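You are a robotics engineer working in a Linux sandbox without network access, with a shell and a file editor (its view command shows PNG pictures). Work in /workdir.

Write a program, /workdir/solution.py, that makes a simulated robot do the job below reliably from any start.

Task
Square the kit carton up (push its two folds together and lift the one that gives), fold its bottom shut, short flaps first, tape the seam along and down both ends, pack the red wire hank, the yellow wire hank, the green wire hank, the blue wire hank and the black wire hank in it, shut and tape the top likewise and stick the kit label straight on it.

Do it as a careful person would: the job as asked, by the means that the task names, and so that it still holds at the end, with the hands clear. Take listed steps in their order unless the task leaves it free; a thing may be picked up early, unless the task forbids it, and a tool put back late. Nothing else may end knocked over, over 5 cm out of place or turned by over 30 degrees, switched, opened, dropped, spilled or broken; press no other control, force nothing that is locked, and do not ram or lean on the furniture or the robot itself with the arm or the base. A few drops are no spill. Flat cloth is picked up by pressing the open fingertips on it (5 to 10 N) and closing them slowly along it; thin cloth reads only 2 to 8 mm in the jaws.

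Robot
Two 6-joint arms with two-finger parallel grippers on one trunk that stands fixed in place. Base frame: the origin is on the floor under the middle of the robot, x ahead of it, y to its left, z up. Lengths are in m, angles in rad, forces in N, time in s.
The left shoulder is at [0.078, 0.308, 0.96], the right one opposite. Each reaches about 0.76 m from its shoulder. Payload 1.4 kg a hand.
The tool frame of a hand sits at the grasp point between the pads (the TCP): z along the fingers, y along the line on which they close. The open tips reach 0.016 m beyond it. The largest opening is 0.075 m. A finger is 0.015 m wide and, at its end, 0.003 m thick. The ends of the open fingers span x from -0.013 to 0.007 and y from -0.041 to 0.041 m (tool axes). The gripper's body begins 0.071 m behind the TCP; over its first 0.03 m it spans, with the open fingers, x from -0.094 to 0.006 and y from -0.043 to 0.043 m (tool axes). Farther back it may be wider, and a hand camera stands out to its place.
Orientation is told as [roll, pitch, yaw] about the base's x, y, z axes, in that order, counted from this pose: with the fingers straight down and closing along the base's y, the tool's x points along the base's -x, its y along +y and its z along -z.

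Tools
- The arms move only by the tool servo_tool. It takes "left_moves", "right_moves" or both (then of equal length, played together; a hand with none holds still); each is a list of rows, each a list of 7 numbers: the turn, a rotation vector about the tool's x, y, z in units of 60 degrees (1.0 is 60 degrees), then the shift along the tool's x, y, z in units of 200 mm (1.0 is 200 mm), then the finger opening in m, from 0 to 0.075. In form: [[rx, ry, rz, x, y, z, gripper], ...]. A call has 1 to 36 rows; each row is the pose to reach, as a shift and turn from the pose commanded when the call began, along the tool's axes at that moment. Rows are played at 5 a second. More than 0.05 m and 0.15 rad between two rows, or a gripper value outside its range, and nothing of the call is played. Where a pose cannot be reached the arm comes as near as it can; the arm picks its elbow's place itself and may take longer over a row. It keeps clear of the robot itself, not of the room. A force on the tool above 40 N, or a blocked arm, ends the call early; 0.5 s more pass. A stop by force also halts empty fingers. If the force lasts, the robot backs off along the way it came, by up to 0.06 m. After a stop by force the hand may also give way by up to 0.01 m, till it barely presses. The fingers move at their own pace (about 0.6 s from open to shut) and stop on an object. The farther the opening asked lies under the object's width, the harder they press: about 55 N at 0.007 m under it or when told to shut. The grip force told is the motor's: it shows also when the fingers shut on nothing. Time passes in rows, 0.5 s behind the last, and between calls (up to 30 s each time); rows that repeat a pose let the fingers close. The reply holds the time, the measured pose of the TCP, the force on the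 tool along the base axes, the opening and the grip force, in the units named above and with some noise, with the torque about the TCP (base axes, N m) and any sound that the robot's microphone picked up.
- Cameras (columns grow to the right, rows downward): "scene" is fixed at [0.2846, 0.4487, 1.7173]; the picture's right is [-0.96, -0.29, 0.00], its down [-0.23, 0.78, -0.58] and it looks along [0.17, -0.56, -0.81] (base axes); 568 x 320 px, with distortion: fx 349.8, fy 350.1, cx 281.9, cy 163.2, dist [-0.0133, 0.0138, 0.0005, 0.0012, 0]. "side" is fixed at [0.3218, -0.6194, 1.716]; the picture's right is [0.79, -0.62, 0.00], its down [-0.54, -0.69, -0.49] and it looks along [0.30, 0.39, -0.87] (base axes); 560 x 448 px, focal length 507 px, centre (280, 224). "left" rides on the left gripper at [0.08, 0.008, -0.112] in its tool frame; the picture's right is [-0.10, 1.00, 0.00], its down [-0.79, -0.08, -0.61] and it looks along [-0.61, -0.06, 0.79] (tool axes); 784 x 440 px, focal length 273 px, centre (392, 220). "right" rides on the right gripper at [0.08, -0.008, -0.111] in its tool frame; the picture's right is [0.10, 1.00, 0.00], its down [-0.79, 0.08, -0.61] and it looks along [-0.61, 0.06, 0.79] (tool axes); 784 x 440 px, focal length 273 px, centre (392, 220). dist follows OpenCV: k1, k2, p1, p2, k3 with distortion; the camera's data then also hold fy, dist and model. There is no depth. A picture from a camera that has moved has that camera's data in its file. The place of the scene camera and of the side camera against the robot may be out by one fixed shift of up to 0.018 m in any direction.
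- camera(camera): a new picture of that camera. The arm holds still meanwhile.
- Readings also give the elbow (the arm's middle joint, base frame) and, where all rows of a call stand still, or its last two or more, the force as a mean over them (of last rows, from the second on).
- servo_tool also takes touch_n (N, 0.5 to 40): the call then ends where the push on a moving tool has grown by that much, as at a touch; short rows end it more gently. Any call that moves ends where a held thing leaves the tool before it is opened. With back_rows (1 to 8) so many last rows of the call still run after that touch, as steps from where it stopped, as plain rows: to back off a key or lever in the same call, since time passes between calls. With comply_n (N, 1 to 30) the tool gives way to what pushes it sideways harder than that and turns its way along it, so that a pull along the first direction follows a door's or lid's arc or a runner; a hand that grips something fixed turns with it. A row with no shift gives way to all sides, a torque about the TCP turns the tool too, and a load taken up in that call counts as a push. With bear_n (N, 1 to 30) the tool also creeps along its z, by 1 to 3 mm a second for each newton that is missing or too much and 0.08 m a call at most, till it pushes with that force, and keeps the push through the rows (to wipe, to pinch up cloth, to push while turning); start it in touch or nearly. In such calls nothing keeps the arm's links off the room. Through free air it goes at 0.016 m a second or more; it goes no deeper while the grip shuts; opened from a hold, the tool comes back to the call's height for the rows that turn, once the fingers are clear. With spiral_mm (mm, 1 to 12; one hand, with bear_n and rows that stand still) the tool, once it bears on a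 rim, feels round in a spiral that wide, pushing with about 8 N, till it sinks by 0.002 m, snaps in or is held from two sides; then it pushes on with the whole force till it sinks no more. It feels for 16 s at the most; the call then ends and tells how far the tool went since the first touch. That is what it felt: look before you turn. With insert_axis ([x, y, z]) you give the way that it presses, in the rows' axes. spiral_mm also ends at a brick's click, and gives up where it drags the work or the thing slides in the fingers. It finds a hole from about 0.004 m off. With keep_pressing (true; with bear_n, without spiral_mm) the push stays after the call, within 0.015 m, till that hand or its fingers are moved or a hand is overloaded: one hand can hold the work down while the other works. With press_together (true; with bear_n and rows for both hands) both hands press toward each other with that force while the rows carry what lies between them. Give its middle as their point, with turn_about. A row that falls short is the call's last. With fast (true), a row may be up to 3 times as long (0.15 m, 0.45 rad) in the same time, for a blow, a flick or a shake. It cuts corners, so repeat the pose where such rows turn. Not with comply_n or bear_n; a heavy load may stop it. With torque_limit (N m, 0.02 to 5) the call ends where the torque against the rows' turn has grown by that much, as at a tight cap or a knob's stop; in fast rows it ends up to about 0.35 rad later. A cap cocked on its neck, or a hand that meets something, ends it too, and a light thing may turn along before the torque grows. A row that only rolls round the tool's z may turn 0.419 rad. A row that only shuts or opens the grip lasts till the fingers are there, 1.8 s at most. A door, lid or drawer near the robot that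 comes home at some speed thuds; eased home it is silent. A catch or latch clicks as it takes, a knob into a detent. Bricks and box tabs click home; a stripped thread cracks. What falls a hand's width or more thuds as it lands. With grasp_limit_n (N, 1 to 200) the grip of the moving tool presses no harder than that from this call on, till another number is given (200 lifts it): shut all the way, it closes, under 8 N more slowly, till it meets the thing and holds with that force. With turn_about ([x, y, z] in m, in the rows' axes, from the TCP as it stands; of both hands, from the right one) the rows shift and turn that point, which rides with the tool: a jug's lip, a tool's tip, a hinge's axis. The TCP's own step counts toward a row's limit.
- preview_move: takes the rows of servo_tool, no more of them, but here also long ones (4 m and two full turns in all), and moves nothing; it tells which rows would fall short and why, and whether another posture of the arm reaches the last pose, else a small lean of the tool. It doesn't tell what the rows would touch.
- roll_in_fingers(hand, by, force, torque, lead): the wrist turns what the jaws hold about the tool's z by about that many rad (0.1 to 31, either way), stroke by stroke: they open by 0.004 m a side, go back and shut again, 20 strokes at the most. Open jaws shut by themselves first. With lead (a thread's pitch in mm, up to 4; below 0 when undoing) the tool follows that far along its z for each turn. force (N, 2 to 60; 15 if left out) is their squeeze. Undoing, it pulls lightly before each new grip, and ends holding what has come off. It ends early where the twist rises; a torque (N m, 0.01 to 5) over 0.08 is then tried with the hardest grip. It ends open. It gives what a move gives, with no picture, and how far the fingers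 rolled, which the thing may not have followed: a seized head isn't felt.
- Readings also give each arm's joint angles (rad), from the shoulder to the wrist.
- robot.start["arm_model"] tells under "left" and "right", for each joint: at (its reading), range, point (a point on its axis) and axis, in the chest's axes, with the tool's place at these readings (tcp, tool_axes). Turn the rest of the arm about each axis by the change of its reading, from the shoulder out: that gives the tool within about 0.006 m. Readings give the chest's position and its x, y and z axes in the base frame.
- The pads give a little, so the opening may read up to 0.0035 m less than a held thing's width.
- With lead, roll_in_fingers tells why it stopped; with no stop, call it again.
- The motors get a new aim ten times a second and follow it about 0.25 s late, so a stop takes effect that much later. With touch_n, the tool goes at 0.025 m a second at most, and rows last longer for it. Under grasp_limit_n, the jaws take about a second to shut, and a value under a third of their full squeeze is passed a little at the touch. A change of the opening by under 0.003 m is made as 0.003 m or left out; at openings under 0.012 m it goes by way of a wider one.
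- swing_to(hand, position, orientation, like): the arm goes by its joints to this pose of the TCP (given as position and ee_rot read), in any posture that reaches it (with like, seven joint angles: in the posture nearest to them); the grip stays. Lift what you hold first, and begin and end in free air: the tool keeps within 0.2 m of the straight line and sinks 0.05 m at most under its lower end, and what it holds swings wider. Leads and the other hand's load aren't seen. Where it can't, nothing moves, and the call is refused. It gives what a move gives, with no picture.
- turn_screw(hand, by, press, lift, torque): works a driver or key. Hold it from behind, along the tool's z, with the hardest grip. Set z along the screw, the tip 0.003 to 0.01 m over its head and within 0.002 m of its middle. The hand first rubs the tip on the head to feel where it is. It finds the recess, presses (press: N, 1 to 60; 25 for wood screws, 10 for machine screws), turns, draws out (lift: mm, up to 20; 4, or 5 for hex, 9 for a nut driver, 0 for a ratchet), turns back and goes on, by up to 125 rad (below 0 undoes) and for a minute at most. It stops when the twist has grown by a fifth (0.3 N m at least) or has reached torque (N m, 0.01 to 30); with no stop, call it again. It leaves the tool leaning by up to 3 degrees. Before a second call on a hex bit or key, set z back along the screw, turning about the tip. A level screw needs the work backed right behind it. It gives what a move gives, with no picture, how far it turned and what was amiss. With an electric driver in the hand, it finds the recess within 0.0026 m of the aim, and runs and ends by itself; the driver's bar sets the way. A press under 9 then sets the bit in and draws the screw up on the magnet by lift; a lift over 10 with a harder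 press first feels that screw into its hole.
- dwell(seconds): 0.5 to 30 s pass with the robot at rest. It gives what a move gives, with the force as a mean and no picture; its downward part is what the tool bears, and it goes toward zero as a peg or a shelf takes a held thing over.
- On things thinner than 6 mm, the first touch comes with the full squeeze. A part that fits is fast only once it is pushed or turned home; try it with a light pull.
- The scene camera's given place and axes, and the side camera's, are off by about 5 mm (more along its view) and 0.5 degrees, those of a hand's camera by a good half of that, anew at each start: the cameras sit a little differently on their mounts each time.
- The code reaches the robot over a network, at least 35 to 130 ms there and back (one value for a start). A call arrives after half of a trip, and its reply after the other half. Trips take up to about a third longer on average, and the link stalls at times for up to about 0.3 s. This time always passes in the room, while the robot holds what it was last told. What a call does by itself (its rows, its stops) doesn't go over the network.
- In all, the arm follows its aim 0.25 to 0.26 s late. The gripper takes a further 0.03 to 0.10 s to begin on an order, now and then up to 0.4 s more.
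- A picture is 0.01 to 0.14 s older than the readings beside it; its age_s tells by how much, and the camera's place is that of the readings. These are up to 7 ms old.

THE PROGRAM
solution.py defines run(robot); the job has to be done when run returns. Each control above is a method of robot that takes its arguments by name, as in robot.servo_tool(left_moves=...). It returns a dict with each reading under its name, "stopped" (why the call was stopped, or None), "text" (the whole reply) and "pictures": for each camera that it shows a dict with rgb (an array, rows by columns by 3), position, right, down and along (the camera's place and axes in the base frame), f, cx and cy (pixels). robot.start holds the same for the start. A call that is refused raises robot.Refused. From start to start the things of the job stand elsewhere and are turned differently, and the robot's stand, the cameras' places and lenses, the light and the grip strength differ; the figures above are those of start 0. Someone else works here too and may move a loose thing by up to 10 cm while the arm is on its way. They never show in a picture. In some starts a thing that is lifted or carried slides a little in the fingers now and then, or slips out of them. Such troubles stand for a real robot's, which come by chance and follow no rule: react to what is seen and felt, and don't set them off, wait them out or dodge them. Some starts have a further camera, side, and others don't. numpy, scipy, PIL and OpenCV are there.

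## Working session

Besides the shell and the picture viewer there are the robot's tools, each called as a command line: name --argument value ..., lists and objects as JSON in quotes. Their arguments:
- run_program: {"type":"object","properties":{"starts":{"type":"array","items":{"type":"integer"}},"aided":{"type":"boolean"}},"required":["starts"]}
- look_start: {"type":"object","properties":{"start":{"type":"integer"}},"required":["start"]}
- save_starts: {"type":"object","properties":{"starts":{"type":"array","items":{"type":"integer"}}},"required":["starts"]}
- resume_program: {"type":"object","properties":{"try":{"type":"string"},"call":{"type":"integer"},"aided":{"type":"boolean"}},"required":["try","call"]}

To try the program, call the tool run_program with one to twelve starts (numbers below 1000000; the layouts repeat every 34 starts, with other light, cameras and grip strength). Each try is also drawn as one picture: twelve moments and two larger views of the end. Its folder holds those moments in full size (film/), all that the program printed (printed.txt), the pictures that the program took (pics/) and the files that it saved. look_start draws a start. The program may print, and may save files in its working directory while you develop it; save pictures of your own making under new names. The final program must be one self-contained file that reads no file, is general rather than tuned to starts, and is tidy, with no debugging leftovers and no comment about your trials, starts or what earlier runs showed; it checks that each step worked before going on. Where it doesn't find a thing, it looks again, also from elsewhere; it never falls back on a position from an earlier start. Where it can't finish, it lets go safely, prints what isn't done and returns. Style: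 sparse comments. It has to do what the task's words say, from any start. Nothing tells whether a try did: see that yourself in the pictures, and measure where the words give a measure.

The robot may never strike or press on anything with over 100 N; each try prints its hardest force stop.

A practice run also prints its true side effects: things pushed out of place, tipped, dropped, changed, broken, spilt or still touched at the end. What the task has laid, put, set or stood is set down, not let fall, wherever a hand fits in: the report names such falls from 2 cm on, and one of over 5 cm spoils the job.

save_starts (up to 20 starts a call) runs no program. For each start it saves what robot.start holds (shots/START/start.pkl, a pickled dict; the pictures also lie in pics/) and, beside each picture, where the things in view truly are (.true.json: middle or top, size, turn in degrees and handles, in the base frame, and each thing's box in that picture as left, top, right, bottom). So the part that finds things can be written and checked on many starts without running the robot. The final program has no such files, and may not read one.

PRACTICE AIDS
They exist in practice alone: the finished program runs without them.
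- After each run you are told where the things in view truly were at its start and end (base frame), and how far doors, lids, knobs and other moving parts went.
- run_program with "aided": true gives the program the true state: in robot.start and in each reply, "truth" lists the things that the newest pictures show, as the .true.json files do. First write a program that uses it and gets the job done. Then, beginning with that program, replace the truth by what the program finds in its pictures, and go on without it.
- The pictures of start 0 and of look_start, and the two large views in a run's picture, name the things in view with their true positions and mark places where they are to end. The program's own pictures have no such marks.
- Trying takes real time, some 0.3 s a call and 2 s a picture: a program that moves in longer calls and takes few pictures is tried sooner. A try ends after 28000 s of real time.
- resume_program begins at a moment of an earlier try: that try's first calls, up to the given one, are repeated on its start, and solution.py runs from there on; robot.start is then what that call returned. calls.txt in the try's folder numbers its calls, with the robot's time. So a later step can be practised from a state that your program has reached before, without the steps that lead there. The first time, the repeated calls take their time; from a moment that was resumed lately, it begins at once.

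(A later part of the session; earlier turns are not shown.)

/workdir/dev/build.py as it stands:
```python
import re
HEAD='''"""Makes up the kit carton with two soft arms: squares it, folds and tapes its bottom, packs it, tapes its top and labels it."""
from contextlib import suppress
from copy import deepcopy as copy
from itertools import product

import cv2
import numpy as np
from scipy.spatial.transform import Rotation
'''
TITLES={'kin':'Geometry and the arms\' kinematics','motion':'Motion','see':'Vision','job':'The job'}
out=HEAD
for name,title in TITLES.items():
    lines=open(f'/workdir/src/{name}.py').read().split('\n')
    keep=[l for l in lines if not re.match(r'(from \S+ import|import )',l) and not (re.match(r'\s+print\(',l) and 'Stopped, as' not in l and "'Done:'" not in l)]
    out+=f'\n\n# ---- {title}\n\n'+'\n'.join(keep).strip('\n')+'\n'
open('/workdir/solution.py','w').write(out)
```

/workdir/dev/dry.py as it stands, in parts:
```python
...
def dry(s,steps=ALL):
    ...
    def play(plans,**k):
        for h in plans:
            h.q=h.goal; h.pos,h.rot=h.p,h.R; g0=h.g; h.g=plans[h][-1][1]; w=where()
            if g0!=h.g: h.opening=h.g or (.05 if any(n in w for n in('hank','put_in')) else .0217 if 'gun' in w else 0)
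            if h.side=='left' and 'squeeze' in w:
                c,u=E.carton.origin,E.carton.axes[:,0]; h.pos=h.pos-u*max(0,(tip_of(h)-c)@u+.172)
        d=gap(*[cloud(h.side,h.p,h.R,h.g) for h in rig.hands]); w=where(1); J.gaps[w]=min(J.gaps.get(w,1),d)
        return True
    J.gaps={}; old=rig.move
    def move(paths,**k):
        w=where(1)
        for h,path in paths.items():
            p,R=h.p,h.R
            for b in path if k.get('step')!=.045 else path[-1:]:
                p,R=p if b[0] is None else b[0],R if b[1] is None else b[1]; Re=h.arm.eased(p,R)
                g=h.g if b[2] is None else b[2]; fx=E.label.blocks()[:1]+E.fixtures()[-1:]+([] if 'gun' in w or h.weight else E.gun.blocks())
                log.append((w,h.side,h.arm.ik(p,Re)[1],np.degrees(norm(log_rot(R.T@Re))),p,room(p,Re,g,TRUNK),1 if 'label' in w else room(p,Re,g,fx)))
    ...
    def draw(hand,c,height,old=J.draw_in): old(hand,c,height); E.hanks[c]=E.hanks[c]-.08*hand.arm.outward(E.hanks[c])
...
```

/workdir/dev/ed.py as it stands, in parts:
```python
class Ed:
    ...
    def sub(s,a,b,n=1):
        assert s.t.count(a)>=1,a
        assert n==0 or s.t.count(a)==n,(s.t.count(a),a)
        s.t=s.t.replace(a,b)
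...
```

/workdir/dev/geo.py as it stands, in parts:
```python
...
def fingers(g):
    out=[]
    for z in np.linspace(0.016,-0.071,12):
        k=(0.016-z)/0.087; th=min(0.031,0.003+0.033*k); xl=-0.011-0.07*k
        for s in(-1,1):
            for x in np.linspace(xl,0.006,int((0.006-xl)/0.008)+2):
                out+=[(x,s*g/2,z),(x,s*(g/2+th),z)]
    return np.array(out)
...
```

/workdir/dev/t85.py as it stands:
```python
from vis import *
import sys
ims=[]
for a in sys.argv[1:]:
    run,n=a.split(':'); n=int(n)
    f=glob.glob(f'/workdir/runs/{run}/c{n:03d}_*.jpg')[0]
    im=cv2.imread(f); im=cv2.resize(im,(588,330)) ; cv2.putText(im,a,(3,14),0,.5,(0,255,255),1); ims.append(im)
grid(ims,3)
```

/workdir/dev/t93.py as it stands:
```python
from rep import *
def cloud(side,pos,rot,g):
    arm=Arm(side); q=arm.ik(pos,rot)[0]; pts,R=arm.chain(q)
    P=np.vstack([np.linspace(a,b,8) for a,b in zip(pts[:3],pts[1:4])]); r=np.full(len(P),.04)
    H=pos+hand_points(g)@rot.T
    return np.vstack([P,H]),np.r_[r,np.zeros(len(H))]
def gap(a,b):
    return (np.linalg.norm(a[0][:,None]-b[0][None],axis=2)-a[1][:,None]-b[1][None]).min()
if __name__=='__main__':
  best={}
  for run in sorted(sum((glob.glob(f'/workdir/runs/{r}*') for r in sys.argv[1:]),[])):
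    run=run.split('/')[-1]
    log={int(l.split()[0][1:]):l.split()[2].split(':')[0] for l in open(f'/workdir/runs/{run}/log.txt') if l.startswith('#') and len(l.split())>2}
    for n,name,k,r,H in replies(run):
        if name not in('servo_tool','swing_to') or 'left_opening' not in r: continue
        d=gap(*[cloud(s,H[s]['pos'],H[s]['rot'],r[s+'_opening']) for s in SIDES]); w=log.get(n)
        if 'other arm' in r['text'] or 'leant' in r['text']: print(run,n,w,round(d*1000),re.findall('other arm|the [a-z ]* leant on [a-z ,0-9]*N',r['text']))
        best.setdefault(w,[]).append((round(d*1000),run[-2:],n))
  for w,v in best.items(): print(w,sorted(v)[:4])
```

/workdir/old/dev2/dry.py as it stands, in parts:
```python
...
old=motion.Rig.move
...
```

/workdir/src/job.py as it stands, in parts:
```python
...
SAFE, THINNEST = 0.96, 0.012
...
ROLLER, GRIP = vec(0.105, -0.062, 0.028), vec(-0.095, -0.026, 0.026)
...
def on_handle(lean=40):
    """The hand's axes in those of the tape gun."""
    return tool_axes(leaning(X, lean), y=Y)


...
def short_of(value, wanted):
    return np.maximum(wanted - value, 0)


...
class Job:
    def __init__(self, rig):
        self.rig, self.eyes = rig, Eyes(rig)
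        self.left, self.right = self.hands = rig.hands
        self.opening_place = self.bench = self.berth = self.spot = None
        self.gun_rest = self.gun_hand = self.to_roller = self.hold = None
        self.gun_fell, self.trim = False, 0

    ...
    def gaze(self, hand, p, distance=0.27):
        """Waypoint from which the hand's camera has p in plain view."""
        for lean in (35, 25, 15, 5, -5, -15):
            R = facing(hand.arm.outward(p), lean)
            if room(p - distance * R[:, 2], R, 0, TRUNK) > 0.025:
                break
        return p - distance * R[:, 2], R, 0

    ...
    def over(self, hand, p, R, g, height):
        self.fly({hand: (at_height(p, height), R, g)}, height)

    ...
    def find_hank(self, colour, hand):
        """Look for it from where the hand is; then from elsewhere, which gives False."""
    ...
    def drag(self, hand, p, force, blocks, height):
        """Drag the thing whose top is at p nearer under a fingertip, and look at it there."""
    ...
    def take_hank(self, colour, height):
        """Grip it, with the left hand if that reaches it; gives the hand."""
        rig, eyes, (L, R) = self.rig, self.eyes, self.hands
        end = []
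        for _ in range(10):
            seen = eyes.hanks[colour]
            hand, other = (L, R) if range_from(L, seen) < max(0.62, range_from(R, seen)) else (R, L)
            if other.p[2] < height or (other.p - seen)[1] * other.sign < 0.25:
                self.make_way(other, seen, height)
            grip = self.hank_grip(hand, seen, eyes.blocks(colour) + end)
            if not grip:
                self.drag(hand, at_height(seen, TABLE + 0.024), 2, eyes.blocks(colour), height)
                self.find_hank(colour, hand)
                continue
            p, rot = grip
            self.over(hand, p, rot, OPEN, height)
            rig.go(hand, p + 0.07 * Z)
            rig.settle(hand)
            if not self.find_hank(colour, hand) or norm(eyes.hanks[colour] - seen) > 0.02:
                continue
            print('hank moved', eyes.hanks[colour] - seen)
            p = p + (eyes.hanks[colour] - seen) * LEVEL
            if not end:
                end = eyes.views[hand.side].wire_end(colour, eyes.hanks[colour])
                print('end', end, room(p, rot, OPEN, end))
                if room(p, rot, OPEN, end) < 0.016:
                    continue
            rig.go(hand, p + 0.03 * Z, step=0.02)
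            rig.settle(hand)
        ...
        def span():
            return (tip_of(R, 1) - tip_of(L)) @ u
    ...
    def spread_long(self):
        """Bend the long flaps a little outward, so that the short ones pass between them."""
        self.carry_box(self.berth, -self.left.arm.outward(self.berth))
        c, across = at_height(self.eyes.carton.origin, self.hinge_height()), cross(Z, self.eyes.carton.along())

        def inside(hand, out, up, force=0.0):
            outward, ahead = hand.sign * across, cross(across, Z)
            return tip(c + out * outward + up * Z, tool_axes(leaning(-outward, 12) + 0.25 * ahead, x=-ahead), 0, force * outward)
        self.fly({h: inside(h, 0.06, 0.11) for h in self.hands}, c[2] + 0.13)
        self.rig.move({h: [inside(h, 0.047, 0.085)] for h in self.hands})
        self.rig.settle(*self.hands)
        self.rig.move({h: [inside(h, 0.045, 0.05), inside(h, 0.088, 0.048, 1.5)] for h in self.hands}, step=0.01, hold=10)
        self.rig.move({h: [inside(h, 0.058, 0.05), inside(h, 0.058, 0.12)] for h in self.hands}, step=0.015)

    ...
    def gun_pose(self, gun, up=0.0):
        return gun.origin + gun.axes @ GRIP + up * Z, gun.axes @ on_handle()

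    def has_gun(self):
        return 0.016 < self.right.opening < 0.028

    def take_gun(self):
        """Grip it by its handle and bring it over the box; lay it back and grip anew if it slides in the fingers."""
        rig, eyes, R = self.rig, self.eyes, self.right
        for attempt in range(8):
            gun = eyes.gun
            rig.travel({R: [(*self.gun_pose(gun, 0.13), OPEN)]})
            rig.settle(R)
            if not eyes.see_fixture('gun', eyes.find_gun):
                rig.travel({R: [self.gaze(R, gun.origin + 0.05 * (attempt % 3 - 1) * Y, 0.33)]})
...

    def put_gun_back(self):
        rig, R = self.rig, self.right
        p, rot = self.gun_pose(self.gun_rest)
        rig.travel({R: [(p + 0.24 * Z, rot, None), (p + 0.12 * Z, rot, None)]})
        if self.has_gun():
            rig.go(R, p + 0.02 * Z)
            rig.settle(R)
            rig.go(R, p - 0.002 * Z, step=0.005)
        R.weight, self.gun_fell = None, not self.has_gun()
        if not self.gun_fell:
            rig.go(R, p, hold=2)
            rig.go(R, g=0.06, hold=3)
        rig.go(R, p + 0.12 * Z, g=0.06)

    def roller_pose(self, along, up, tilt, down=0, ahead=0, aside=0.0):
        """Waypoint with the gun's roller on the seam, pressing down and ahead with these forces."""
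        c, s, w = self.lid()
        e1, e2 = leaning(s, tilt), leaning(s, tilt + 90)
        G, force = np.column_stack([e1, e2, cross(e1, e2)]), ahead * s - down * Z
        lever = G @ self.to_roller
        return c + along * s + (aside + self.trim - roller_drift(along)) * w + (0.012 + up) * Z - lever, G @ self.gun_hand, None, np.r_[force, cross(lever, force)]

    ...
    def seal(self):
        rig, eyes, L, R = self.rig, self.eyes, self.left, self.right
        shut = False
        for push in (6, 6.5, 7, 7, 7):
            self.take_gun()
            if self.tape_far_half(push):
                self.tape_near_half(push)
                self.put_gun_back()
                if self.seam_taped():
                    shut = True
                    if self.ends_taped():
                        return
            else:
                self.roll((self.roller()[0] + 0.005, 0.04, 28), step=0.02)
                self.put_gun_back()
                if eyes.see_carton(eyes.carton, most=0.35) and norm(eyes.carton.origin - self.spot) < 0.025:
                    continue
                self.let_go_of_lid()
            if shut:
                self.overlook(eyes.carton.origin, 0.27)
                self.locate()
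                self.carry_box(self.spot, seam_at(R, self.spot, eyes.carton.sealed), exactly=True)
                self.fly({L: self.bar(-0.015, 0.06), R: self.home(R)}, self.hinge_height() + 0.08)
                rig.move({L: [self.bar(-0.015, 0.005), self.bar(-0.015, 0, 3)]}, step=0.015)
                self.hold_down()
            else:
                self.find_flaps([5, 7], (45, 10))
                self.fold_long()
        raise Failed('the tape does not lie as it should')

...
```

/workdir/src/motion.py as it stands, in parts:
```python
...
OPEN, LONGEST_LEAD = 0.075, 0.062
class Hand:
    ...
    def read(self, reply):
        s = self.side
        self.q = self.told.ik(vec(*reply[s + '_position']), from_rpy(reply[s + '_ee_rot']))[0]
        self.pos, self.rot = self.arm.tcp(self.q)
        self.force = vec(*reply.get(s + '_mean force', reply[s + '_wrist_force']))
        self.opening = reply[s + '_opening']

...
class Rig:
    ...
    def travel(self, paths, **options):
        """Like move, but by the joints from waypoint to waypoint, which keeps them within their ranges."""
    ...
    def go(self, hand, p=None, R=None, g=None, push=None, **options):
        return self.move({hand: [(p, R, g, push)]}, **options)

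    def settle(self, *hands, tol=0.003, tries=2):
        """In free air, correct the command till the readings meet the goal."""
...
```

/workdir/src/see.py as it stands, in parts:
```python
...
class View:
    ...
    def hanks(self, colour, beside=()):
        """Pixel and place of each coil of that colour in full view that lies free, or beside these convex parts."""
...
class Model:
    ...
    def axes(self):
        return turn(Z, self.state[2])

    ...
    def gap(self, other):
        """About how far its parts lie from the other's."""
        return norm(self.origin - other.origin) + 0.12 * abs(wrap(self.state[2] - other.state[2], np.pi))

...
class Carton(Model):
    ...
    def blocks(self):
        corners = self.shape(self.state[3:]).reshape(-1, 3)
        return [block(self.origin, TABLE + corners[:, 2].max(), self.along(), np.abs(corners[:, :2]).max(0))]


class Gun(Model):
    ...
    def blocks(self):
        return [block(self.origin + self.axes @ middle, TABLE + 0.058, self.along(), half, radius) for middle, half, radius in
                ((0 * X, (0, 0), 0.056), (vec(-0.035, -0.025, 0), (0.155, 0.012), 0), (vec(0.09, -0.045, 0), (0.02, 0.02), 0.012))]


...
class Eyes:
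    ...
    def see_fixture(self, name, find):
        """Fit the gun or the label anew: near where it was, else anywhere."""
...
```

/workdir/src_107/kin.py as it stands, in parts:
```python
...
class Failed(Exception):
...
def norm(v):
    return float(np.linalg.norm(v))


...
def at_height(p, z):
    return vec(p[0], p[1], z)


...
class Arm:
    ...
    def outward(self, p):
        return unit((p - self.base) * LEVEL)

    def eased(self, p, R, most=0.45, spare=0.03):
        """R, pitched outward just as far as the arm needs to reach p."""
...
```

```bash
cd /workdir/dev; sed -n 141,186p ../src/see.py; python t85.py 109_start115:80 109_start115:89 109_start115:97 107_start115:63 107_start115:68 107_start115:77; sed -n 40,60p vis.py | cut -c1-200
```

```text
    def hanks(self, colour, beside=()):
        """Pixel and place of each coil of that colour in full view that lies free, or beside these convex parts."""
        known = self.silhouette(beside)
        # in the hand's shadow, yellow wire and card look alike
        own = self.masks[colour] | self.masks['card'] & (colour == 'yellow' and self.close)
        own = morph(own & ~(known & (colour in ('yellow', 'black'))), cv2.MORPH_CLOSE, 1)
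        labels, stats, middles = cv2.connectedComponentsWithStats(own.astype('u1'))[1:]
        found = []
        for i in np.flatnonzero(stats[1:, 4] > 30) + 1:
            p = self.on_level(middles[i], HANK_Z)
            ray = p - self.at
            if not (0.1 < p[0] < 0.9 and -0.8 < p[1] < 0.6 and -ray[2] > 0.4 * norm(ray)
                    and 0.025 < stats[i, 2:4].max() * self.depth(p) / self.f[0] < 0.16):
                continue
            uv = self.project(p + PATCH)
            body = morph(self.sample(labels, uv) == i, cv2.MORPH_OPEN, 1)
            body = morph(morph(body, cv2.MORPH_CLOSE, 4), cv2.MORPH_OPEN, 3).astype('u1')
            if body.sum() < 400:
                continue
            body = cv2.fillConvexPoly(body, cv2.convexHull(cv2.findNonZero(body)), 1) > 0
            if not 1100 < body.sum() < 5000 or self.sample(self.masks[colour], uv[body]).mean() < 0.12:
                continue
            ring = uv[morph(body, cv2.MORPH_DILATE, 9) & ~morph(body, cv2.MORPH_DILATE, 4)]
            hidden, (shade, share) = self.sample(known, ring), (0.12, 0.8) if self.close or beside else (0.28, 0.93)
            lit = (hidden | (self.sample(self.bright, ring) > shade)) & self.inside(ring)
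            bare = hidden | self.sample(self.masks['bare'], ring) | self.close
            middle, radius = cv2.minEnclosingCircle(PATCH[body][:, :2].astype('f4'))
            if lit.mean() > share and bare.mean() > 0.5 and hidden.mean() < 0.5 and body.sum() > 1.5e6 * radius ** 2:
                p = p + (vec(*middle, 0) if hidden.mean() > 0.1 else PATCH[body].mean(0))
                found.append((self.project(p), p))
        return found

    def wire_end(self, colour, p):
        """The loose end that sticks out of the coil at p, if it shows, as a block."""
        spots, reach = p + 0.005 * Z + PATCH, np.linalg.norm(PATCH, axis=-1)
        own, shade = self.shows(colour, spots), self.sample(self.bright, self.project(spots))
        coil, card = (morph(morph(mask, cv2.MORPH_OPEN, 3), cv2.MORPH_DILATE, 3)
                      for mask in (morph(own, cv2.MORPH_CLOSE, 3) & (reach < 0.04), self.shows('card', spots)))
        lines = (own | (shade < 0.85 * cv2.morphologyEx(shade, cv2.MORPH_CLOSE, disc(3)))) & ~coil & ~card
        joined = cv2.connectedComponents((lines | coil).astype('u1'))[1]
        thin = PATCH[lines & np.isin(joined, joined[coil]) & (reach > 0.032) & (reach < 0.05)]
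        if len(thin) < 6:
            return []
        out = unit(thin[agreed(thin, 0.008)].mean(0))
        return [block(p + 0.042 * out, TABLE + 0.02, out, (0.012, 0), -0.008)]

    import harness,types
    d=sorted(glob.glob(f'/workdir/runs/{run}*'))[0]
    job=harness.Job(Rig(types.SimpleNamespace(start=pickle.load(open('/workdir/shots/0/start.pkl','rb')))))
    cks=sorted(int(os.path.basename(f)[2:-4]) for f in glob.glob(d+'/ck*.pkl')); harness.restore(job,(run,max([k for k in cks if k<=n] or cks[:1])))
    return job
def view_of(job,run,n):
    d=sorted(glob.glob(f'/workdir/runs/{run}*'))[0]; f=glob.glob(d+f'/c{n:03d}_*.jpg')[0]; c=f.split('_')[-1][:-4]; p=load(f)
    r=[r for r in replies(run) if r[0]==n][0]; V=job.eyes.view(c,p,BACKLASH*np.sign(r[4][c]['slack']) if c in SIDES else 0); V.rgb=p['rgb']; V.truth=r[3].get('truth'); V.tag=f'{n} {c}'; return V
def maskpic(V):
    im=np.zeros((*V.bright.shape,3),'u1')
    for k,c in dict(bare=(200,200,200),card=(60,120,190),white=(255,255,255),slate=(120,80,60),black=(70,0,70),red=(0,0,255),yellow=(0,220,220),green=(0,200,0),blue=(255,80,0)).items(): im[V.masks[k]]
    return im
```

View /workdir/out/a.png

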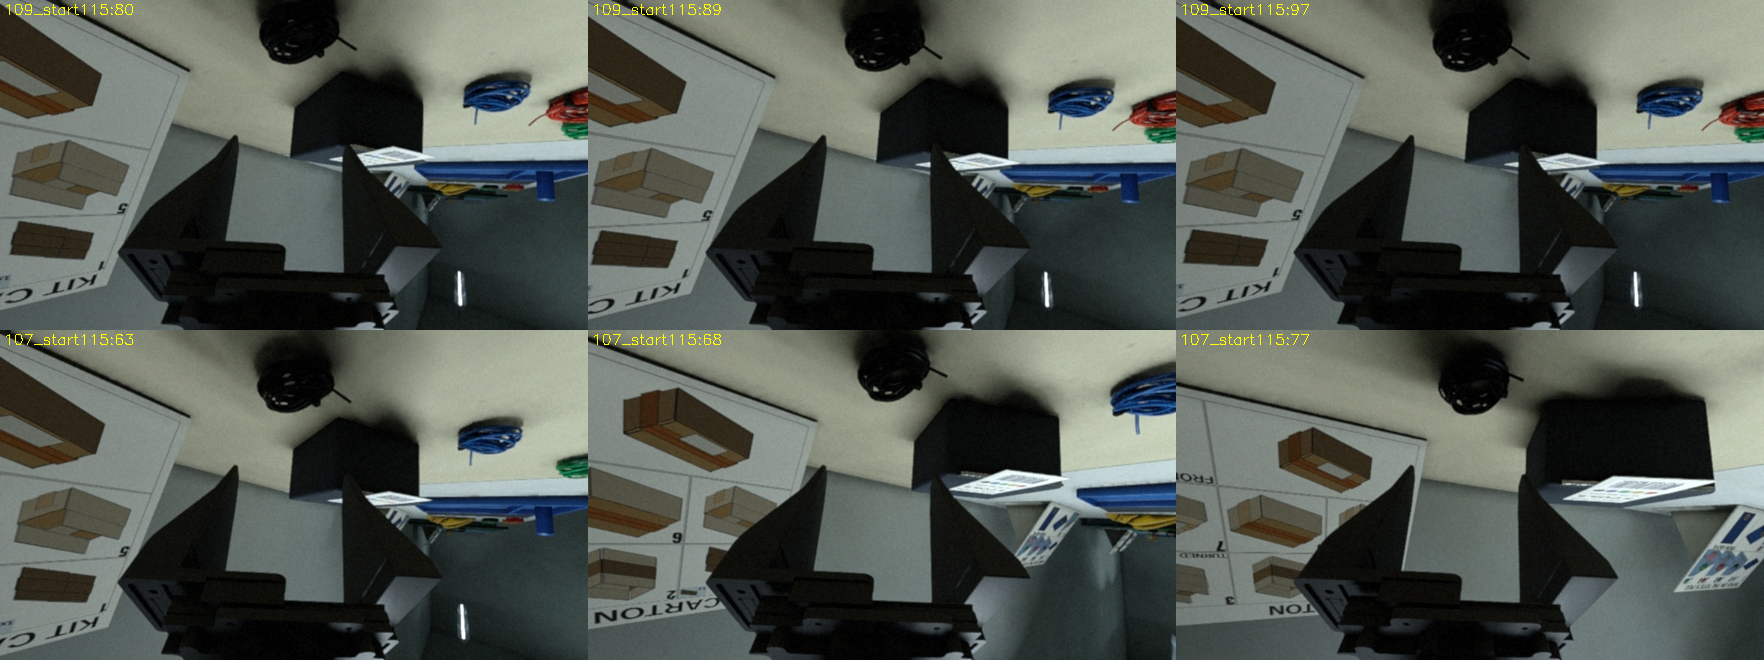

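```bash
cd /workdir/dev; cat > e113.py <<'E'
from ed import Ed
with Ed('job.py') as e:
    e.sub("""        end = []
        for _ in range(10):
            seen = eyes.hanks[colour]""","""        end = []
        for attempt in range(10):
            seen = eyes.hanks[colour]""")
    e.sub("""            self.over(hand, p, rot, OPEN, height)
            rig.go(hand, p + 0.07 * Z)
            rig.settle(hand)
            if not self.find_hank(colour, hand) or norm(eyes.hanks[colour] - seen) > 0.02:
                continue
""","""            lookout = p + 0.07 * Z - 0.045 * rot[:, 2] * LEVEL
            self.over(hand, lookout, rot, OPEN, height)
            rig.go(hand, lookout)
            rig.settle(hand)
            sure = self.find_hank(colour, hand) or attempt > 2 and norm(hand.p - lookout) < 0.01
            if not sure or norm(eyes.hanks[colour] - seen) > 0.02:
                continue
""")
    e.sub("inside(h, 0.088, 0.048, 1.5)","inside(h, 0.095, 0.046, 1.5)")
    e.span("    def take_gun(self):","    def put_gun_back(self):",'''    def lift_gun(self):
        """Grip it by its handle and lift it; gives the hand's lean on it and where its butt showed."""
        rig, eyes, R = self.rig, self.eyes, self.right
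        for attempt in range(8):
            gun = eyes.gun
            rig.travel({R: [(*self.gun_pose(gun, 0.13), OPEN)]})
            rig.settle(R)
            if not eyes.see_fixture('gun', eyes.find_gun):
                rig.travel({R: [self.gaze(R, gun.origin + 0.05 * (attempt % 3 - 1) * Y, 0.33)]})
                eyes.see_fixture('gun', eyes.find_gun)
                continue
            print('gun moved', eyes.gun.state - gun.state)
            if gun.gap(eyes.gun) > 0.02:
                continue
            p, rot = self.gun_pose(eyes.gun, 0.2)
            if R.arm.ik(p, R.arm.eased(p, rot))[1] < -0.02:
                self.drag(R, at_height(eyes.gun.origin, TABLE + 0.054), 9, eyes.carton.blocks(), SAFE)
                eyes.see_fixture('gun', eyes.find_gun)
                self.gun_astray = True
                continue
            if not self.gun_rest or not self.gun_astray and self.gun_rest.gap(eyes.gun) > 0.035:
                self.gun_rest = eyes.gun
            rig.go(R, *self.gun_pose(eyes.gun, 0.06))
            rig.settle(R)
            rig.go(R, *self.gun_pose(eyes.gun), step=0.015)
            rig.go(R, g=0, hold=3)
            if not self.has_gun():
                rig.go(R, g=OPEN, hold=3)
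                rig.go(R, R.p + 0.1 * Z)
                continue
            butt = eyes.butt()
            ahead, _, up = (R.pos - eyes.gun.origin) @ eyes.gun.axes
            grip, lean = vec(ahead, GRIP[1], up + 0.0035), np.degrees(np.arcsin(R.rot[:, 2] @ eyes.gun.axes[:, 0]))
            # jaws that come down askew turn the gun part of the way toward their own lean
            lean -= 0.4 * short_of(3, np.degrees(np.arcsin(abs(R.rot[2, 1]))))
            self.to_roller = ROLLER - grip
            R.weight = 4.5, on_handle(lean).T @ (vec(-0.005, -0.01, 0.026) - grip)
            rig.go(R, R.p + 0.2 * Z)
            if self.has_gun():
                return lean, butt
            self.put_gun_back()
        raise Failed('the tape gun cannot be gripped')

    def take_gun(self):
        """Bring the gun over the box; lay it back and grip anew if it slides in the fingers."""
        for _ in range(6):
            lean, butt = self.lift_gun()
            self.gun_hand = on_handle(lean)
            self.rig.travel({self.right: [self.roller_pose(0.13, 0.02, 28)]})
            slid = self.eyes.butt() - butt
            print('slid', slid, lean)
            if self.has_gun() and np.less(np.abs(slid), (32, 18)).all():
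                self.gun_hand = on_handle(lean + slid[0] / 8)
                return
            self.put_gun_back()
        raise Failed('the tape gun does not stay in the fingers')

''')
    e.sub("gun_fell","gun_astray",0)
    e.sub("""                self.take_gun()
                self.put_gun_back()

    def finish""","""                self.lift_gun()
                self.put_gun_back()

    def finish""")
E
python e113.py; grep -n "gun_astray" ../src/job.py; python build.py; cd ..; python -c "import solution"; cp solution.py dev/final_110.py; cp -r src src_110
cd dev; tail -15 dry.py | cut -c1-200
```

```text
97:        self.gun_astray, self.trim = False, 0
685:                self.gun_astray = True
687:            if not self.gun_rest or not self.gun_astray and self.gun_rest.gap(eyes.gun) > 0.035:
732:        R.weight, self.gun_astray = None, not self.has_gun()
733:        if not self.gun_astray:
1094:            if self.gun_astray:
    J.shows_in_box=lambda c:True; J.draw_in=draw; err=''
    with contextlib.redirect_stdout(io.StringIO()):
        for st in steps:
            try: getattr(J,st)()
            except Failed as e: err=f'{st} {e} '+traceback.format_exc().split('job.py", line ')[-1].split('\n')[0]; break
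    return J,log,err
if __name__=='__main__':
    for s in map(int,sys.argv[1:]) if sys.argv[1:] else range(34):
        J,log,err=dry(s); bad={}
        near_={}
        for w,h,m,e,p,b,f in log:
            if b<.012: near_['B'+w+h[0]]=min(near_.get('B'+w+h[0],99),round(b*1000))
            if f<.005: near_['F'+w+h[0]]=min(near_.get('F'+w+h[0],99),round(f*1000))
            if m<0 or e>16: k=w+h[0]; bad[k]=min(bad.get(k,(1,0)),(round(m*100),-round(e)))
        print(s,err,' '.join(f'{k}{v[0]}/{-v[1]}' for k,v in bad.items()),*[f'{k}={v}' for k,v in near_.items()],*[f'G{k}={v*1000:.0f}' for k,v in J.gaps.items() if v<.07 and not k.startswith(('fold',
```

```bash
cd /workdir/dev; grep -n "draw" dry.py | cut -c1-260; sed -i 's/J.draw_in=draw/J.drag=lambda hand,p,f,b,h:draw(hand,min(E.hanks,key=lambda c:norm(E.hanks[c]-p)),h)/; s/old=rig.move$/old=rig.move/' dry.py; sed -i 's/J.draw_in(/Job.drag(J,/' dry.py; time python dry.py 13 14 18 19 20 2>&1 | tail -8 | cut -c1-250
```

```text
32:    def draw(hand,c,height,old=J.draw_in): old(hand,c,height); E.hanks[c]=E.hanks[c]-.08*hand.arm.outward(E.hanks[c])
33:    J.shows_in_box=lambda c:True; J.draw_in=draw; err=''
Traceback (most recent call last):
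  File "/workdir/dev/dry.py", line 41, in <module>
    J,log,err=dry(s); bad={}
              ~~~^^^
  File "/workdir/dev/dry.py", line 32, in dry
    def draw(hand,c,height,old=J.draw_in): old(hand,c,height); E.hanks[c]=E.hanks[c]-.08*hand.arm.outward(E.hanks[c])
                               ^^^^^^^^^
AttributeError: 'Job' object has no attribute 'draw_in'
real	0m0.540s
user	0m0.673s
sys	0m0.056s
```

```bash
cd /workdir/dev; python - <<'E'
t=open('dry.py').read().split('\n')
for i,l in enumerate(t):
    if l.strip().startswith('def draw('): t[i]="    def draw(hand,p,*a,old=J.drag): old(hand,p,*a); c=min(E.hanks,key=lambda c:norm(E.hanks[c]-p)); E.hanks[c]=E.hanks[c]-.08*hand.arm.outward(E.hanks[c])"
    if 'J.drag=lambda' in l: t[i]="    J.shows_in_box=lambda c:True; J.drag=draw; err=''"
open('dry.py','w').write('\n'.join(t))
E
time python dry.py 13 14 18 19 20 21 22 23 2>&1 | tail -8 | cut -c1-250
```

```text
13   Btape_near_half:798r=10 Btape_near_half:796r=9 [ 0.47 -0.14]
14   Btape_near_half:798r=10 Btape_near_half:796r=9 [ 0.47 -0.14]
18   Btape_near_half:798r=9 Btape_near_half:796r=9 [ 0.44 -0.08]
19   Btape_near_half:798r=10 Btape_near_half:796r=9 [ 0.47 -0.14]
20   Fsqueeze_open:380r=3 Fsqueeze_open:388r=3 Fsqueeze_open:398r=3 Fsqueeze_open:401r=3 Btape_near_half:798r=10 Btape_near_half:796r=9 [ 0.47 -0.14]
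21   Btape_near_half:798r=9 Btape_near_half:796r=9 [ 0.44 -0.08]
22  put_in:941l1/0 put_in:945l1/0 fold_pair:556r1/0 Fsqueeze_open:380r=5 Fsqueeze_open:388r=5 Fsqueeze_open:398r=5 Fsqueeze_open:401r=5 Btape_near_half:798r=10 Btape_near_half:796r=9 [ 0.47 -0.14]
23   Btape_near_half:798r=10 Btape_near_half:796r=9 [ 0.47 -0.14]
real	1m22.066s
user	1m20.361s
sys	0m1.676s
```

run_program --starts '[120,121,122,123,124,125,126,127,128,129,130,131]'

```text
start 120: the program ran to its end; ended at 865 s after 541 calls; force stops 0; side effects: none; picture: runs/110_start120/film.png
truly, at the start (base frame, m): kit carton middle [0.503, -0.293, 0.742], turned -101.0 degrees; wire hank middle [0.378, 0.178, 0.753], turned 35.0 degrees; kit carton inside top [0.464, -0.286, 0.813], turned -101.0 degrees; wire hank middle [0.431, -0.03, 0.753], turned -162.0 degrees; wire hank middle [0.397, 0.084, 0.753], turned -169.0 degrees; wire hank middle [0.504, -0.128, 0.753], turned -102.0 degrees; wire hank middle [0.539, 0.077, 0.753], turned -7.0 degrees; kit label middle [0.639, -0.14, 0.815], turned -83.0 degrees; kit carton left bottom flap middle [0.432, -0.249, 0.748], turned to 0.0 degrees (shut 90.0, open 0.0); kit carton front bottom flap middle [0.423, -0.278, 0.742], turned to 0.0 degrees (shut 90.0, open 0.0); kit carton back bottom flap middle [0.397, -0.416, 0.751], turned to 0.0 degrees (shut 90.0, open 0.0); kit carton left wall middle [0.508, -0.264, 0.748], turned to 2.0 degrees (shut 90.0, open 0.0); kit carton right bottom flap middle [0.395, -0.446, 0.744], turned to -0.0 degrees (shut 90.0, open 0.0); kit carton back wall middle [0.477, -0.431, 0.751], turned to 178.0 degrees (shut 90.0, open 0.0); kit carton left top flap middle [0.584, -0.278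, 0.748], turned to 0.0 degrees (shut 90.0, open 0.0); kit carton right wall middle [0.471, -0.461, 0.744], turned to 2.0 degrees (shut 90.0, open 0.0)
truly, at the end (base frame, m): kit carton middle [0.42, -0.168, 0.787], turned -169.0 degrees; kit label middle [0.41, -0.125, 0.835], turned -80.0 degrees; kit carton right top flap middle [0.343, -0.111, 0.829], turned to 89.9 degrees (shut 90.0, open 0.0); kit carton front top flap middle [0.413, -0.133, 0.833], turned to 90.3 degrees (shut 90.0, open 0.0); kit carton right wall middle [0.308, -0.116, 0.787], turned to 91.3 degrees (shut 90.0, open 0.0); kit carton back top flap middle [0.403, -0.062, 0.833], turned to 90.1 degrees (shut 90.0, open 0.0); kit carton left top flap middle [0.473, -0.084, 0.829], turned to 89.9 degrees (shut 90.0, open 0.0); kit carton back wall middle [0.396, -0.027, 0.787], turned to 88.7 degrees (shut 90.0, open 0.0); kit carton left wall middle [0.508, -0.079, 0.787], turned to 91.3 degrees (shut 90.0, open 0.0); tote middle [0.518, 0.547, 0.782], turned -90.0 degrees
truly, parts that move: kit carton left bottom flap turns from 90 (shut) to 0 (open) degrees: 0 at the start, 0 to 157.4 on the way, 89.8 at the end; kit carton front bottom flap turns from 90 (shut) to 0 (open) degrees: 0 at the start, 0 to 90.5 on the way, 90.2 at the end; kit carton back bottom flap turns from 90 (shut) to 0 (open) degrees: 0 at the start, -19.9 to 90.6 on the way, 90 at the end; kit carton left wall turns from 90 (shut) to 0 (open) degrees: 2 at the start, 2 to 97.8 on the way, 91.3 at the end; kit carton right bottom flap turns from 90 (shut) to 0 (open) degrees: -0 at the start, -0 to 156.3 on the way, 89.8 at the end; kit carton back wall turns from 90 (shut) to 0 (open) degrees: 178 at the start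, 45 to 178 on the way, 88.7 at the end; kit carton left top flap turns from 90 (shut) to 0 (open) degrees: 0 at the start, 0 to 151.4 on the way, 89.9 at the end; kit carton right wall turns from 90 (shut) to 0 (open) degrees: 2 at the start, 2 to 135 on the way, 91.3 at the end
Done: find the things
Done: square the carton up
Done: fold its bottom shut
Done: tape its bottom
Done: pack the hanks
Done: fold its top shut
Done: tape its top
Done: stick the label on
Done: leave the tape gun in its place

start 121: the program ran to its end; ended at 874 s after 588 calls; force stops 0; side effects: none; picture: runs/110_start121/film.png
truly, at the start (base frame, m): kit carton middle [0.484, -0.234, 0.742], turned -76.0 degrees; wire hank middle [0.402, -0.026, 0.753], turned -106.0 degrees; kit carton inside top [0.446, -0.243, 0.813], turned -76.0 degrees; wire hank middle [0.518, 0.172, 0.753], turned -21.0 degrees; wire hank middle [0.401, 0.079, 0.753], turned -19.0 degrees; wire hank middle [0.545, -0.014, 0.753], turned -97.0 degrees; wire hank middle [0.371, 0.224, 0.753], turned 121.0 degrees; kit label middle [0.602, 0.126, 0.815], turned -97.0 degrees; kit carton left bottom flap middle [0.402, -0.223, 0.748], turned to 0.0 degrees (shut 90.0, open 0.0); kit carton front bottom flap middle [0.405, -0.253, 0.742], turned to 0.0 degrees (shut 90.0, open 0.0); kit carton left wall middle [0.477, -0.204, 0.748], turned to 2.0 degrees (shut 90.0, open 0.0); kit carton back bottom flap middle [0.439, -0.389, 0.751], turned to 0.0 degrees (shut 90.0, open 0.0); kit carton left top flap middle [0.552, -0.186, 0.748], turned to 0.0 degrees (shut 90.0, open 0.0); kit carton right bottom flap middle [0.45, -0.417, 0.744], turned to -0.0 degrees (shut 90.0, open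 0.0); kit carton front top flap middle [0.563, -0.214, 0.742], turned to 0.0 degrees (shut 90.0, open 0.0); kit carton back wall middle [0.518, -0.37, 0.751], turned to 178.0 degrees (shut 90.0, open 0.0)
truly, at the end (base frame, m): kit carton middle [0.454, -0.073, 0.787], turned 7.0 degrees; kit label middle [0.468, -0.178, 0.835], turned -82.0 degrees; kit carton left top flap middle [0.397, -0.153, 0.829], turned to 89.9 degrees (shut 90.0, open 0.0); kit carton back top flap middle [0.468, -0.18, 0.833], turned to 90.2 degrees (shut 90.0, open 0.0); kit carton left wall middle [0.362, -0.157, 0.787], turned to 89.7 degrees (shut 90.0, open 0.0); kit carton back wall middle [0.472, -0.215, 0.787], turned to 90.3 degrees (shut 90.0, open 0.0); kit carton front top flap middle [0.458, -0.108, 0.833], turned to 90.2 degrees (shut 90.0, open 0.0); kit carton right top flap middle [0.529, -0.136, 0.827], turned to 93.3 degrees (shut 90.0, open 0.0); kit carton right wall middle [0.564, -0.131, 0.787], turned to 89.7 degrees (shut 90.0, open 0.0); label feeder middle [0.64, 0.121, 0.777], turned -97.0 degrees
truly, parts that move: kit carton left bottom flap turns from 90 (shut) to 0 (open) degrees: 0 at the start, 0 to 156.1 on the way, 90 at the end; kit carton front bottom flap turns from 90 (shut) to 0 (open) degrees: 0 at the start, 0 to 90.5 on the way, 90 at the end; kit carton left wall turns from 90 (shut) to 0 (open) degrees: 2 at the start, 2 to 99.2 on the way, 89.7 at the end; kit carton back bottom flap turns from 90 (shut) to 0 (open) degrees: 0 at the start, -21.8 to 90.5 on the way, 90 at the end; kit carton left top flap turns from 90 (shut) to 0 (open) degrees: 0 at the start, 0 to 148.8 on the way, 89.9 at the end; kit carton right bottom flap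 turns from 90 (shut) to 0 (open) degrees: -0 at the start, -0 to 155 on the way, 89.9 at the end; kit carton front top flap turns from 90 (shut) to 0 (open) degrees: 0 at the start, -1.5 to 90.6 on the way, 90.2 at the end; kit carton back wall turns from 90 (shut) to 0 (open) degrees: 178 at the start, 45 to 178 on the way, 90.3 at the end
Done: find the things
Done: square the carton up
Done: fold its bottom shut
Done: tape its bottom
Done: pack the hanks
Done: fold its top shut
Done: tape its top
Done: stick the label on
Done: leave the tape gun in its place

start 122: the program ran to its end; ended at 799 s after 517 calls; force stops 0; side effects: none; picture: runs/110_start122/film.png
truly, at the start (base frame, m): kit carton middle [0.497, -0.131, 0.742], turned -83.0 degrees; wire hank middle [0.654, -0.028, 0.753], turned -131.0 degrees; kit carton inside top [0.458, -0.136, 0.813], turned -83.0 degrees; wire hank middle [0.385, 0.316, 0.753], turned -86.0 degrees; wire hank middle [0.45, 0.219, 0.753], turned 1.0 degrees; wire hank middle [0.305, -0.012, 0.753], turned -103.0 degrees; wire hank middle [0.444, 0.095, 0.753], turned 32.0 degrees; kit label middle [0.598, 0.135, 0.815], turned -96.0 degrees; kit carton left bottom flap middle [0.416, -0.111, 0.748], turned to 0.0 degrees (shut 90.0, open 0.0); kit carton front bottom flap middle [0.416, -0.142, 0.742], turned to 0.0 degrees (shut 90.0, open 0.0); kit carton left wall middle [0.493, -0.102, 0.748], turned to 2.0 degrees (shut 90.0, open 0.0); kit carton back bottom flap middle [0.434, -0.281, 0.751], turned to 0.0 degrees (shut 90.0, open 0.0); label feeder middle [0.636, 0.13, 0.777], turned -96.0 degrees; kit carton right bottom flap middle [0.442, -0.31, 0.744], turned to -0.0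 degrees (shut 90.0, open 0.0); kit carton back wall middle [0.515, -0.27, 0.751], turned to 178.0 degrees (shut 90.0, open 0.0); kit carton left top flap middle [0.57, -0.092, 0.748], turned to 0.0 degrees (shut 90.0, open 0.0)
truly, at the end (base frame, m): kit carton middle [0.428, -0.069, 0.787], turned 12.0 degrees; kit label middle [0.444, -0.173, 0.835], turned -77.0 degrees; kit carton left top flap middle [0.376, -0.156, 0.829], turned to 90.0 degrees (shut 90.0, open 0.0); kit carton back top flap middle [0.445, -0.176, 0.833], turned to 90.2 degrees (shut 90.0, open 0.0); kit carton left wall middle [0.341, -0.162, 0.787], turned to 92.5 degrees (shut 90.0, open 0.0); kit carton back wall middle [0.452, -0.211, 0.787], turned to 87.5 degrees (shut 90.0, open 0.0); kit carton front top flap middle [0.436, -0.104, 0.833], turned to 90.3 degrees (shut 90.0, open 0.0); kit carton right top flap middle [0.505, -0.125, 0.827], turned to 93.7 degrees (shut 90.0, open 0.0); kit carton right wall middle [0.54, -0.119, 0.787], turned to 92.5 degrees (shut 90.0, open 0.0); red tape gun middle [0.461, -0.532, 0.769], turned 7.0 degrees; label feeder middle [0.636, 0.131, 0.777], turned -96.0 degrees
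truly, parts that move: kit carton left bottom flap turns from 90 (shut) to 0 (open) degrees: 0 at the start, 0 to 155.8 on the way, 89.8 at the end; kit carton front bottom flap turns from 90 (shut) to 0 (open) degrees: 0 at the start, -1.5 to 90.4 on the way, 90 at the end; kit carton left wall turns from 90 (shut) to 0 (open) degrees: 2 at the start, 2 to 99.1 on the way, 92.5 at the end; kit carton back bottom flap turns from 90 (shut) to 0 (open) degrees: 0 at the start, -24 to 90.5 on the way, 90 at the end; kit carton right bottom flap turns from 90 (shut) to 0 (open) degrees: -0 at the start, -0 to 153.2 on the way, 89.7 at the end; kit carton back wall turns from 90 (shut) to 0 (open) degrees: 178 at the start, 45 to 178 on the way, 87.5 at the end; kit carton left top flap turns from 90 (shut) to 0 (open) degrees: 0 at the start, 0 to 150.5 on the way, 90 at the end; kit carton front top flap turns from 90 (shut) to 0 (open) degrees: 0 at the start, -1.5 to 90.4 on the way, 90.3 at the end
Done: find the things
Done: square the carton up
Done: fold its bottom shut
Done: tape its bottom
Done: pack the hanks
Done: fold its top shut
Done: tape its top
Done: stick the label on
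Done: leave the tape gun in its place

start 123: the program ran to its end; ended at 761 s after 482 calls; force stops 0; side effects: hank red was dropped, not set down; picture: runs/110_start123/film.png
truly, at the start (base frame, m): kit carton middle [0.354, -0.106, 0.742], turned -88.0 degrees; wire hank middle [0.318, 0.046, 0.753], turned 94.0 degrees; kit carton inside top [0.314, -0.107, 0.813], turned -88.0 degrees; wire hank middle [0.358, 0.347, 0.753], turned -122.0 degrees; wire hank middle [0.463, 0.288, 0.753], turned 72.0 degrees; wire hank middle [0.494, 0.128, 0.753], turned -35.0 degrees; wire hank middle [0.372, 0.215, 0.753], turned 45.0 degrees; kit label middle [0.589, 0.215, 0.815], turned -107.0 degrees; kit carton left bottom flap middle [0.275, -0.079, 0.748], turned to 0.0 degrees (shut 90.0, open 0.0); kit carton front bottom flap middle [0.273, -0.109, 0.742], turned to 0.0 degrees (shut 90.0, open 0.0); kit carton left wall middle [0.353, -0.076, 0.748], turned to 2.0 degrees (shut 90.0, open 0.0); kit carton left top flap middle [0.43, -0.072, 0.748], turned to 0.0 degrees (shut 90.0, open 0.0); kit carton front top flap middle [0.435, -0.102, 0.742], turned to 0.0 degrees (shut 90.0, open 0.0); kit carton back bottom flap middle [0.279, -0.249, 0.751], turned to 0.0 degrees (shut 90.0, open 0.0); kit carton back wall middle [0.36, -0.245, 0.751], turned to 178.0 degrees (shut 90.0, open 0.0); kit carton right bottom flap middle [0.284, -0.279, 0.744], turned to -0.0 degrees (shut 90.0, open 0.0)
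truly, at the end (base frame, m): kit carton middle [0.45, -0.146, 0.787], turned -154.0 degrees; kit label middle [0.406, -0.051, 0.835], turned -62.0 degrees; kit carton right top flap middle [0.36, -0.11, 0.827], turned to 93.8 degrees (shut 90.0, open 0.0); kit carton right wall middle [0.328, -0.125, 0.787], turned to 90.8 degrees (shut 90.0, open 0.0); kit carton front top flap middle [0.434, -0.114, 0.833], turned to 90.4 degrees (shut 90.0, open 0.0); kit carton back top flap middle [0.405, -0.048, 0.833], turned to 90.4 degrees (shut 90.0, open 0.0); kit carton left top flap middle [0.479, -0.051, 0.828], turned to 91.4 degrees (shut 90.0, open 0.0); kit carton back wall middle [0.389, -0.015, 0.787], turned to 89.2 degrees (shut 90.0, open 0.0); kit carton back bottom flap middle [0.405, -0.048, 0.742], turned to 90.0 degrees (shut 90.0, open 0.0); kit carton left wall middle [0.511, -0.036, 0.787], turned to 90.8 degrees (shut 90.0, open 0.0); label feeder middle [0.625, 0.204, 0.777], turned -107.0 degrees; red tape gun middle [0.562, -0.481, 0.769], turned -1.0 degrees
truly, parts that move: kit carton left bottom flap turns from 90 (shut) to 0 (open) degrees: 0 at the start, 0 to 159.8 on the way, 89.9 at the end; kit carton front bottom flap turns from 90 (shut) to 0 (open) degrees: 0 at the start, -1.8 to 90.5 on the way, 90.2 at the end; kit carton left wall turns from 90 (shut) to 0 (open) degrees: 2 at the start, 2 to 101.1 on the way, 90.8 at the end; kit carton left top flap turns from 90 (shut) to 0 (open) degrees: 0 at the start, 0 to 151 on the way, 91.4 at the end; kit carton front top flap turns from 90 (shut) to 0 (open) degrees: 0 at the start, -3.4 to 90.6 on the way, 90.4 at the end; kit carton back bottom flap turns from 90 (shut) to 0 (open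) degrees: 0 at the start, -23.4 to 90.6 on the way, 90 at the end; kit carton back wall turns from 90 (shut) to 0 (open) degrees: 178 at the start, 45 to 178 on the way, 89.2 at the end; kit carton right bottom flap turns from 90 (shut) to 0 (open) degrees: -0 at the start, -0 to 152.7 on the way, 89.7 at the end
Done: find the things
Done: square the carton up
Done: fold its bottom shut
Done: tape its bottom
Done: pack the hanks
Done: fold its top shut
Done: tape its top
Done: stick the label on
Done: leave the tape gun in its place

start 124: the program ran to its end; ended at 846 s after 543 calls; force stops 0; side effects: none; picture: runs/110_start124/film.png
truly, at the start (base frame, m): kit carton middle [0.55, -0.164, 0.742], turned -120.0 degrees; wire hank middle [0.506, 0.321, 0.753], turned -136.0 degrees; kit carton inside top [0.515, -0.143, 0.813], turned -120.0 degrees; wire hank middle [0.717, -0.043, 0.753], turned -18.0 degrees; wire hank middle [0.426, 0.216, 0.753], turned -47.0 degrees; wire hank middle [0.563, 0.128, 0.753], turned 73.0 degrees; wire hank middle [0.456, 0.11, 0.753], turned -6.0 degrees; kit label middle [0.716, 0.1, 0.815], turned -62.0 degrees; kit carton back bottom flap middle [0.409, -0.243, 0.751], turned to 0.0 degrees (shut 90.0, open 0.0); kit carton front bottom flap middle [0.48, -0.122, 0.742], turned to 0.0 degrees (shut 90.0, open 0.0); kit carton left bottom flap middle [0.498, -0.098, 0.748], turned to 0.0 degrees (shut 90.0, open 0.0); kit carton back wall middle [0.479, -0.284, 0.751], turned to 178.0 degrees (shut 90.0, open 0.0); kit carton left wall middle [0.565, -0.138, 0.748], turned to 2.0 degrees (shut 90.0, open 0.0); kit carton back top flap middle [0.549, -0.325, 0.751], turned to 0.0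 degrees (shut 90.0, open 0.0); kit carton front top flap middle [0.62, -0.205, 0.742], turned to 0.0 degrees (shut 90.0, open 0.0); kit carton left top flap middle [0.632, -0.177, 0.748], turned to 0.0 degrees (shut 90.0, open 0.0)
truly, at the end (base frame, m): kit carton middle [0.452, -0.074, 0.787], turned 3.0 degrees; kit label middle [0.461, -0.185, 0.835], turned -87.0 degrees; kit carton left top flap middle [0.389, -0.151, 0.828], turned to 92.5 degrees (shut 90.0, open 0.0); kit carton back top flap middle [0.456, -0.182, 0.833], turned to 90.4 degrees (shut 90.0, open 0.0); kit carton left wall middle [0.353, -0.152, 0.787], turned to 91.0 degrees (shut 90.0, open 0.0); kit carton back wall middle [0.458, -0.218, 0.787], turned to 89.0 degrees (shut 90.0, open 0.0); kit carton front top flap middle [0.454, -0.11, 0.833], turned to 90.2 degrees (shut 90.0, open 0.0); kit carton right top flap middle [0.521, -0.142, 0.827], turned to 93.4 degrees (shut 90.0, open 0.0); red tape gun middle [0.553, -0.529, 0.769], turned 31.0 degrees
truly, parts that move: kit carton back bottom flap turns from 90 (shut) to 0 (open) degrees: 0 at the start, -20.9 to 90.5 on the way, 90 at the end; kit carton front bottom flap turns from 90 (shut) to 0 (open) degrees: 0 at the start, -1.5 to 90.4 on the way, 90 at the end; kit carton left bottom flap turns from 90 (shut) to 0 (open) degrees: 0 at the start, 0 to 157.5 on the way, 89.9 at the end; kit carton back wall turns from 90 (shut) to 0 (open) degrees: 178 at the start, 45 to 178 on the way, 89 at the end; kit carton left wall turns from 90 (shut) to 0 (open) degrees: 2 at the start, 2 to 93.9 on the way, 91 at the end; kit carton back top flap turns from 90 (shut) to 0 (open) degrees: 0 at the start, -2.6 to 90.6 on the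 way, 90.4 at the end; kit carton front top flap turns from 90 (shut) to 0 (open) degrees: 0 at the start, -1.5 to 90.5 on the way, 90.2 at the end; kit carton left top flap turns from 90 (shut) to 0 (open) degrees: 0 at the start, 0 to 155.8 on the way, 92.5 at the end
Done: find the things
Done: square the carton up
Done: fold its bottom shut
Done: tape its bottom
Done: pack the hanks
Done: fold its top shut
Done: tape its top
Done: stick the label on
Done: leave the tape gun in its place

start 125: the program ran to its end; ended at 848 s after 539 calls; force stops 0; side effects: none; picture: runs/110_start125/film.png
truly, at the start (base frame, m): kit carton middle [0.42, -0.23, 0.742], turned -88.0 degrees; wire hank middle [0.277, -0.055, 0.753], turned 171.0 degrees; kit carton inside top [0.38, -0.231, 0.813], turned -88.0 degrees; wire hank middle [0.603, -0.13, 0.753], turned -57.0 degrees; wire hank middle [0.347, 0.134, 0.753], turned -177.0 degrees; wire hank middle [0.356, -0.037, 0.753], turned -20.0 degrees; wire hank middle [0.471, 0.144, 0.753], turned -9.0 degrees; kit label middle [0.569, 0.071, 0.815], turned -96.0 degrees; kit carton left bottom flap middle [0.341, -0.203, 0.748], turned to 0.0 degrees (shut 90.0, open 0.0); kit carton front bottom flap middle [0.338, -0.233, 0.742], turned to 0.0 degrees (shut 90.0, open 0.0); kit carton left wall middle [0.419, -0.2, 0.748], turned to 2.0 degrees (shut 90.0, open 0.0); kit carton back bottom flap middle [0.344, -0.373, 0.751], turned to 0.0 degrees (shut 90.0, open 0.0); kit carton left top flap middle [0.496, -0.197, 0.748], turned to 0.0 degrees (shut 90.0, open 0.0); kit carton back wall middle [0.425, -0.369, 0.751], turned to 178.0 degrees (shut 90.0, open 0.0); kit carton front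 top flap middle [0.501, -0.226, 0.742], turned to 0.0 degrees (shut 90.0, open 0.0); kit carton right bottom flap middle [0.349, -0.403, 0.744], turned to -0.0 degrees (shut 90.0, open 0.0)
truly, at the end (base frame, m): kit carton middle [0.423, -0.07, 0.787], turned 0.0 degrees; kit label middle [0.423, -0.176, 0.835], turned -90.0 degrees; kit carton back top flap middle [0.423, -0.178, 0.833], turned to 90.2 degrees (shut 90.0, open 0.0); kit carton left top flap middle [0.357, -0.142, 0.829], turned to 90.3 degrees (shut 90.0, open 0.0); kit carton back wall middle [0.423, -0.214, 0.787], turned to 89.6 degrees (shut 90.0, open 0.0); kit carton left wall middle [0.321, -0.142, 0.787], turned to 90.4 degrees (shut 90.0, open 0.0); kit carton front top flap middle [0.423, -0.106, 0.833], turned to 90.2 degrees (shut 90.0, open 0.0); kit carton right top flap middle [0.489, -0.141, 0.827], turned to 93.0 degrees (shut 90.0, open 0.0); kit carton right wall middle [0.525, -0.141, 0.787], turned to 90.4 degrees (shut 90.0, open 0.0); tote middle [0.468, 0.597, 0.782], turned -90.0 degrees; red tape gun middle [0.46, -0.615, 0.769], turned -5.0 degrees; label feeder middle [0.607, 0.068, 0.777], turned -96.0 degrees
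truly, parts that move: kit carton left bottom flap turns from 90 (shut) to 0 (open) degrees: 0 at the start, 0 to 157.2 on the way, 89.7 at the end; kit carton front bottom flap turns from 90 (shut) to 0 (open) degrees: 0 at the start, 0 to 90.5 on the way, 90 at the end; kit carton left wall turns from 90 (shut) to 0 (open) degrees: 2 at the start, 2 to 100.7 on the way, 90.4 at the end; kit carton back bottom flap turns from 90 (shut) to 0 (open) degrees: 0 at the start, -19.6 to 90.6 on the way, 90.1 at the end; kit carton left top flap turns from 90 (shut) to 0 (open) degrees: 0 at the start, 0 to 152.3 on the way, 90.3 at the end; kit carton back wall turns from 90 (shut) to 0 (open) degrees: 178 at the start, 45 to 178 on the way, 89.6 at the end; kit carton front top flap turns from 90 (shut) to 0 (open) degrees: 0 at the start, -0.9 to 90.5 on the way, 90.2 at the end; kit carton right bottom flap turns from 90 (shut) to 0 (open) degrees: -0 at the start, -0 to 155.7 on the way, 89.7 at the end
Done: find the things
Done: square the carton up
Done: fold its bottom shut
Done: tape its bottom
Done: pack the hanks
Done: fold its top shut
Done: tape its top
Done: stick the label on
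Done: leave the tape gun in its place

start 126: the program ran to its end; ended at 832 s after 547 calls; force stops 0; side effects: none; picture: runs/110_start126/film.png
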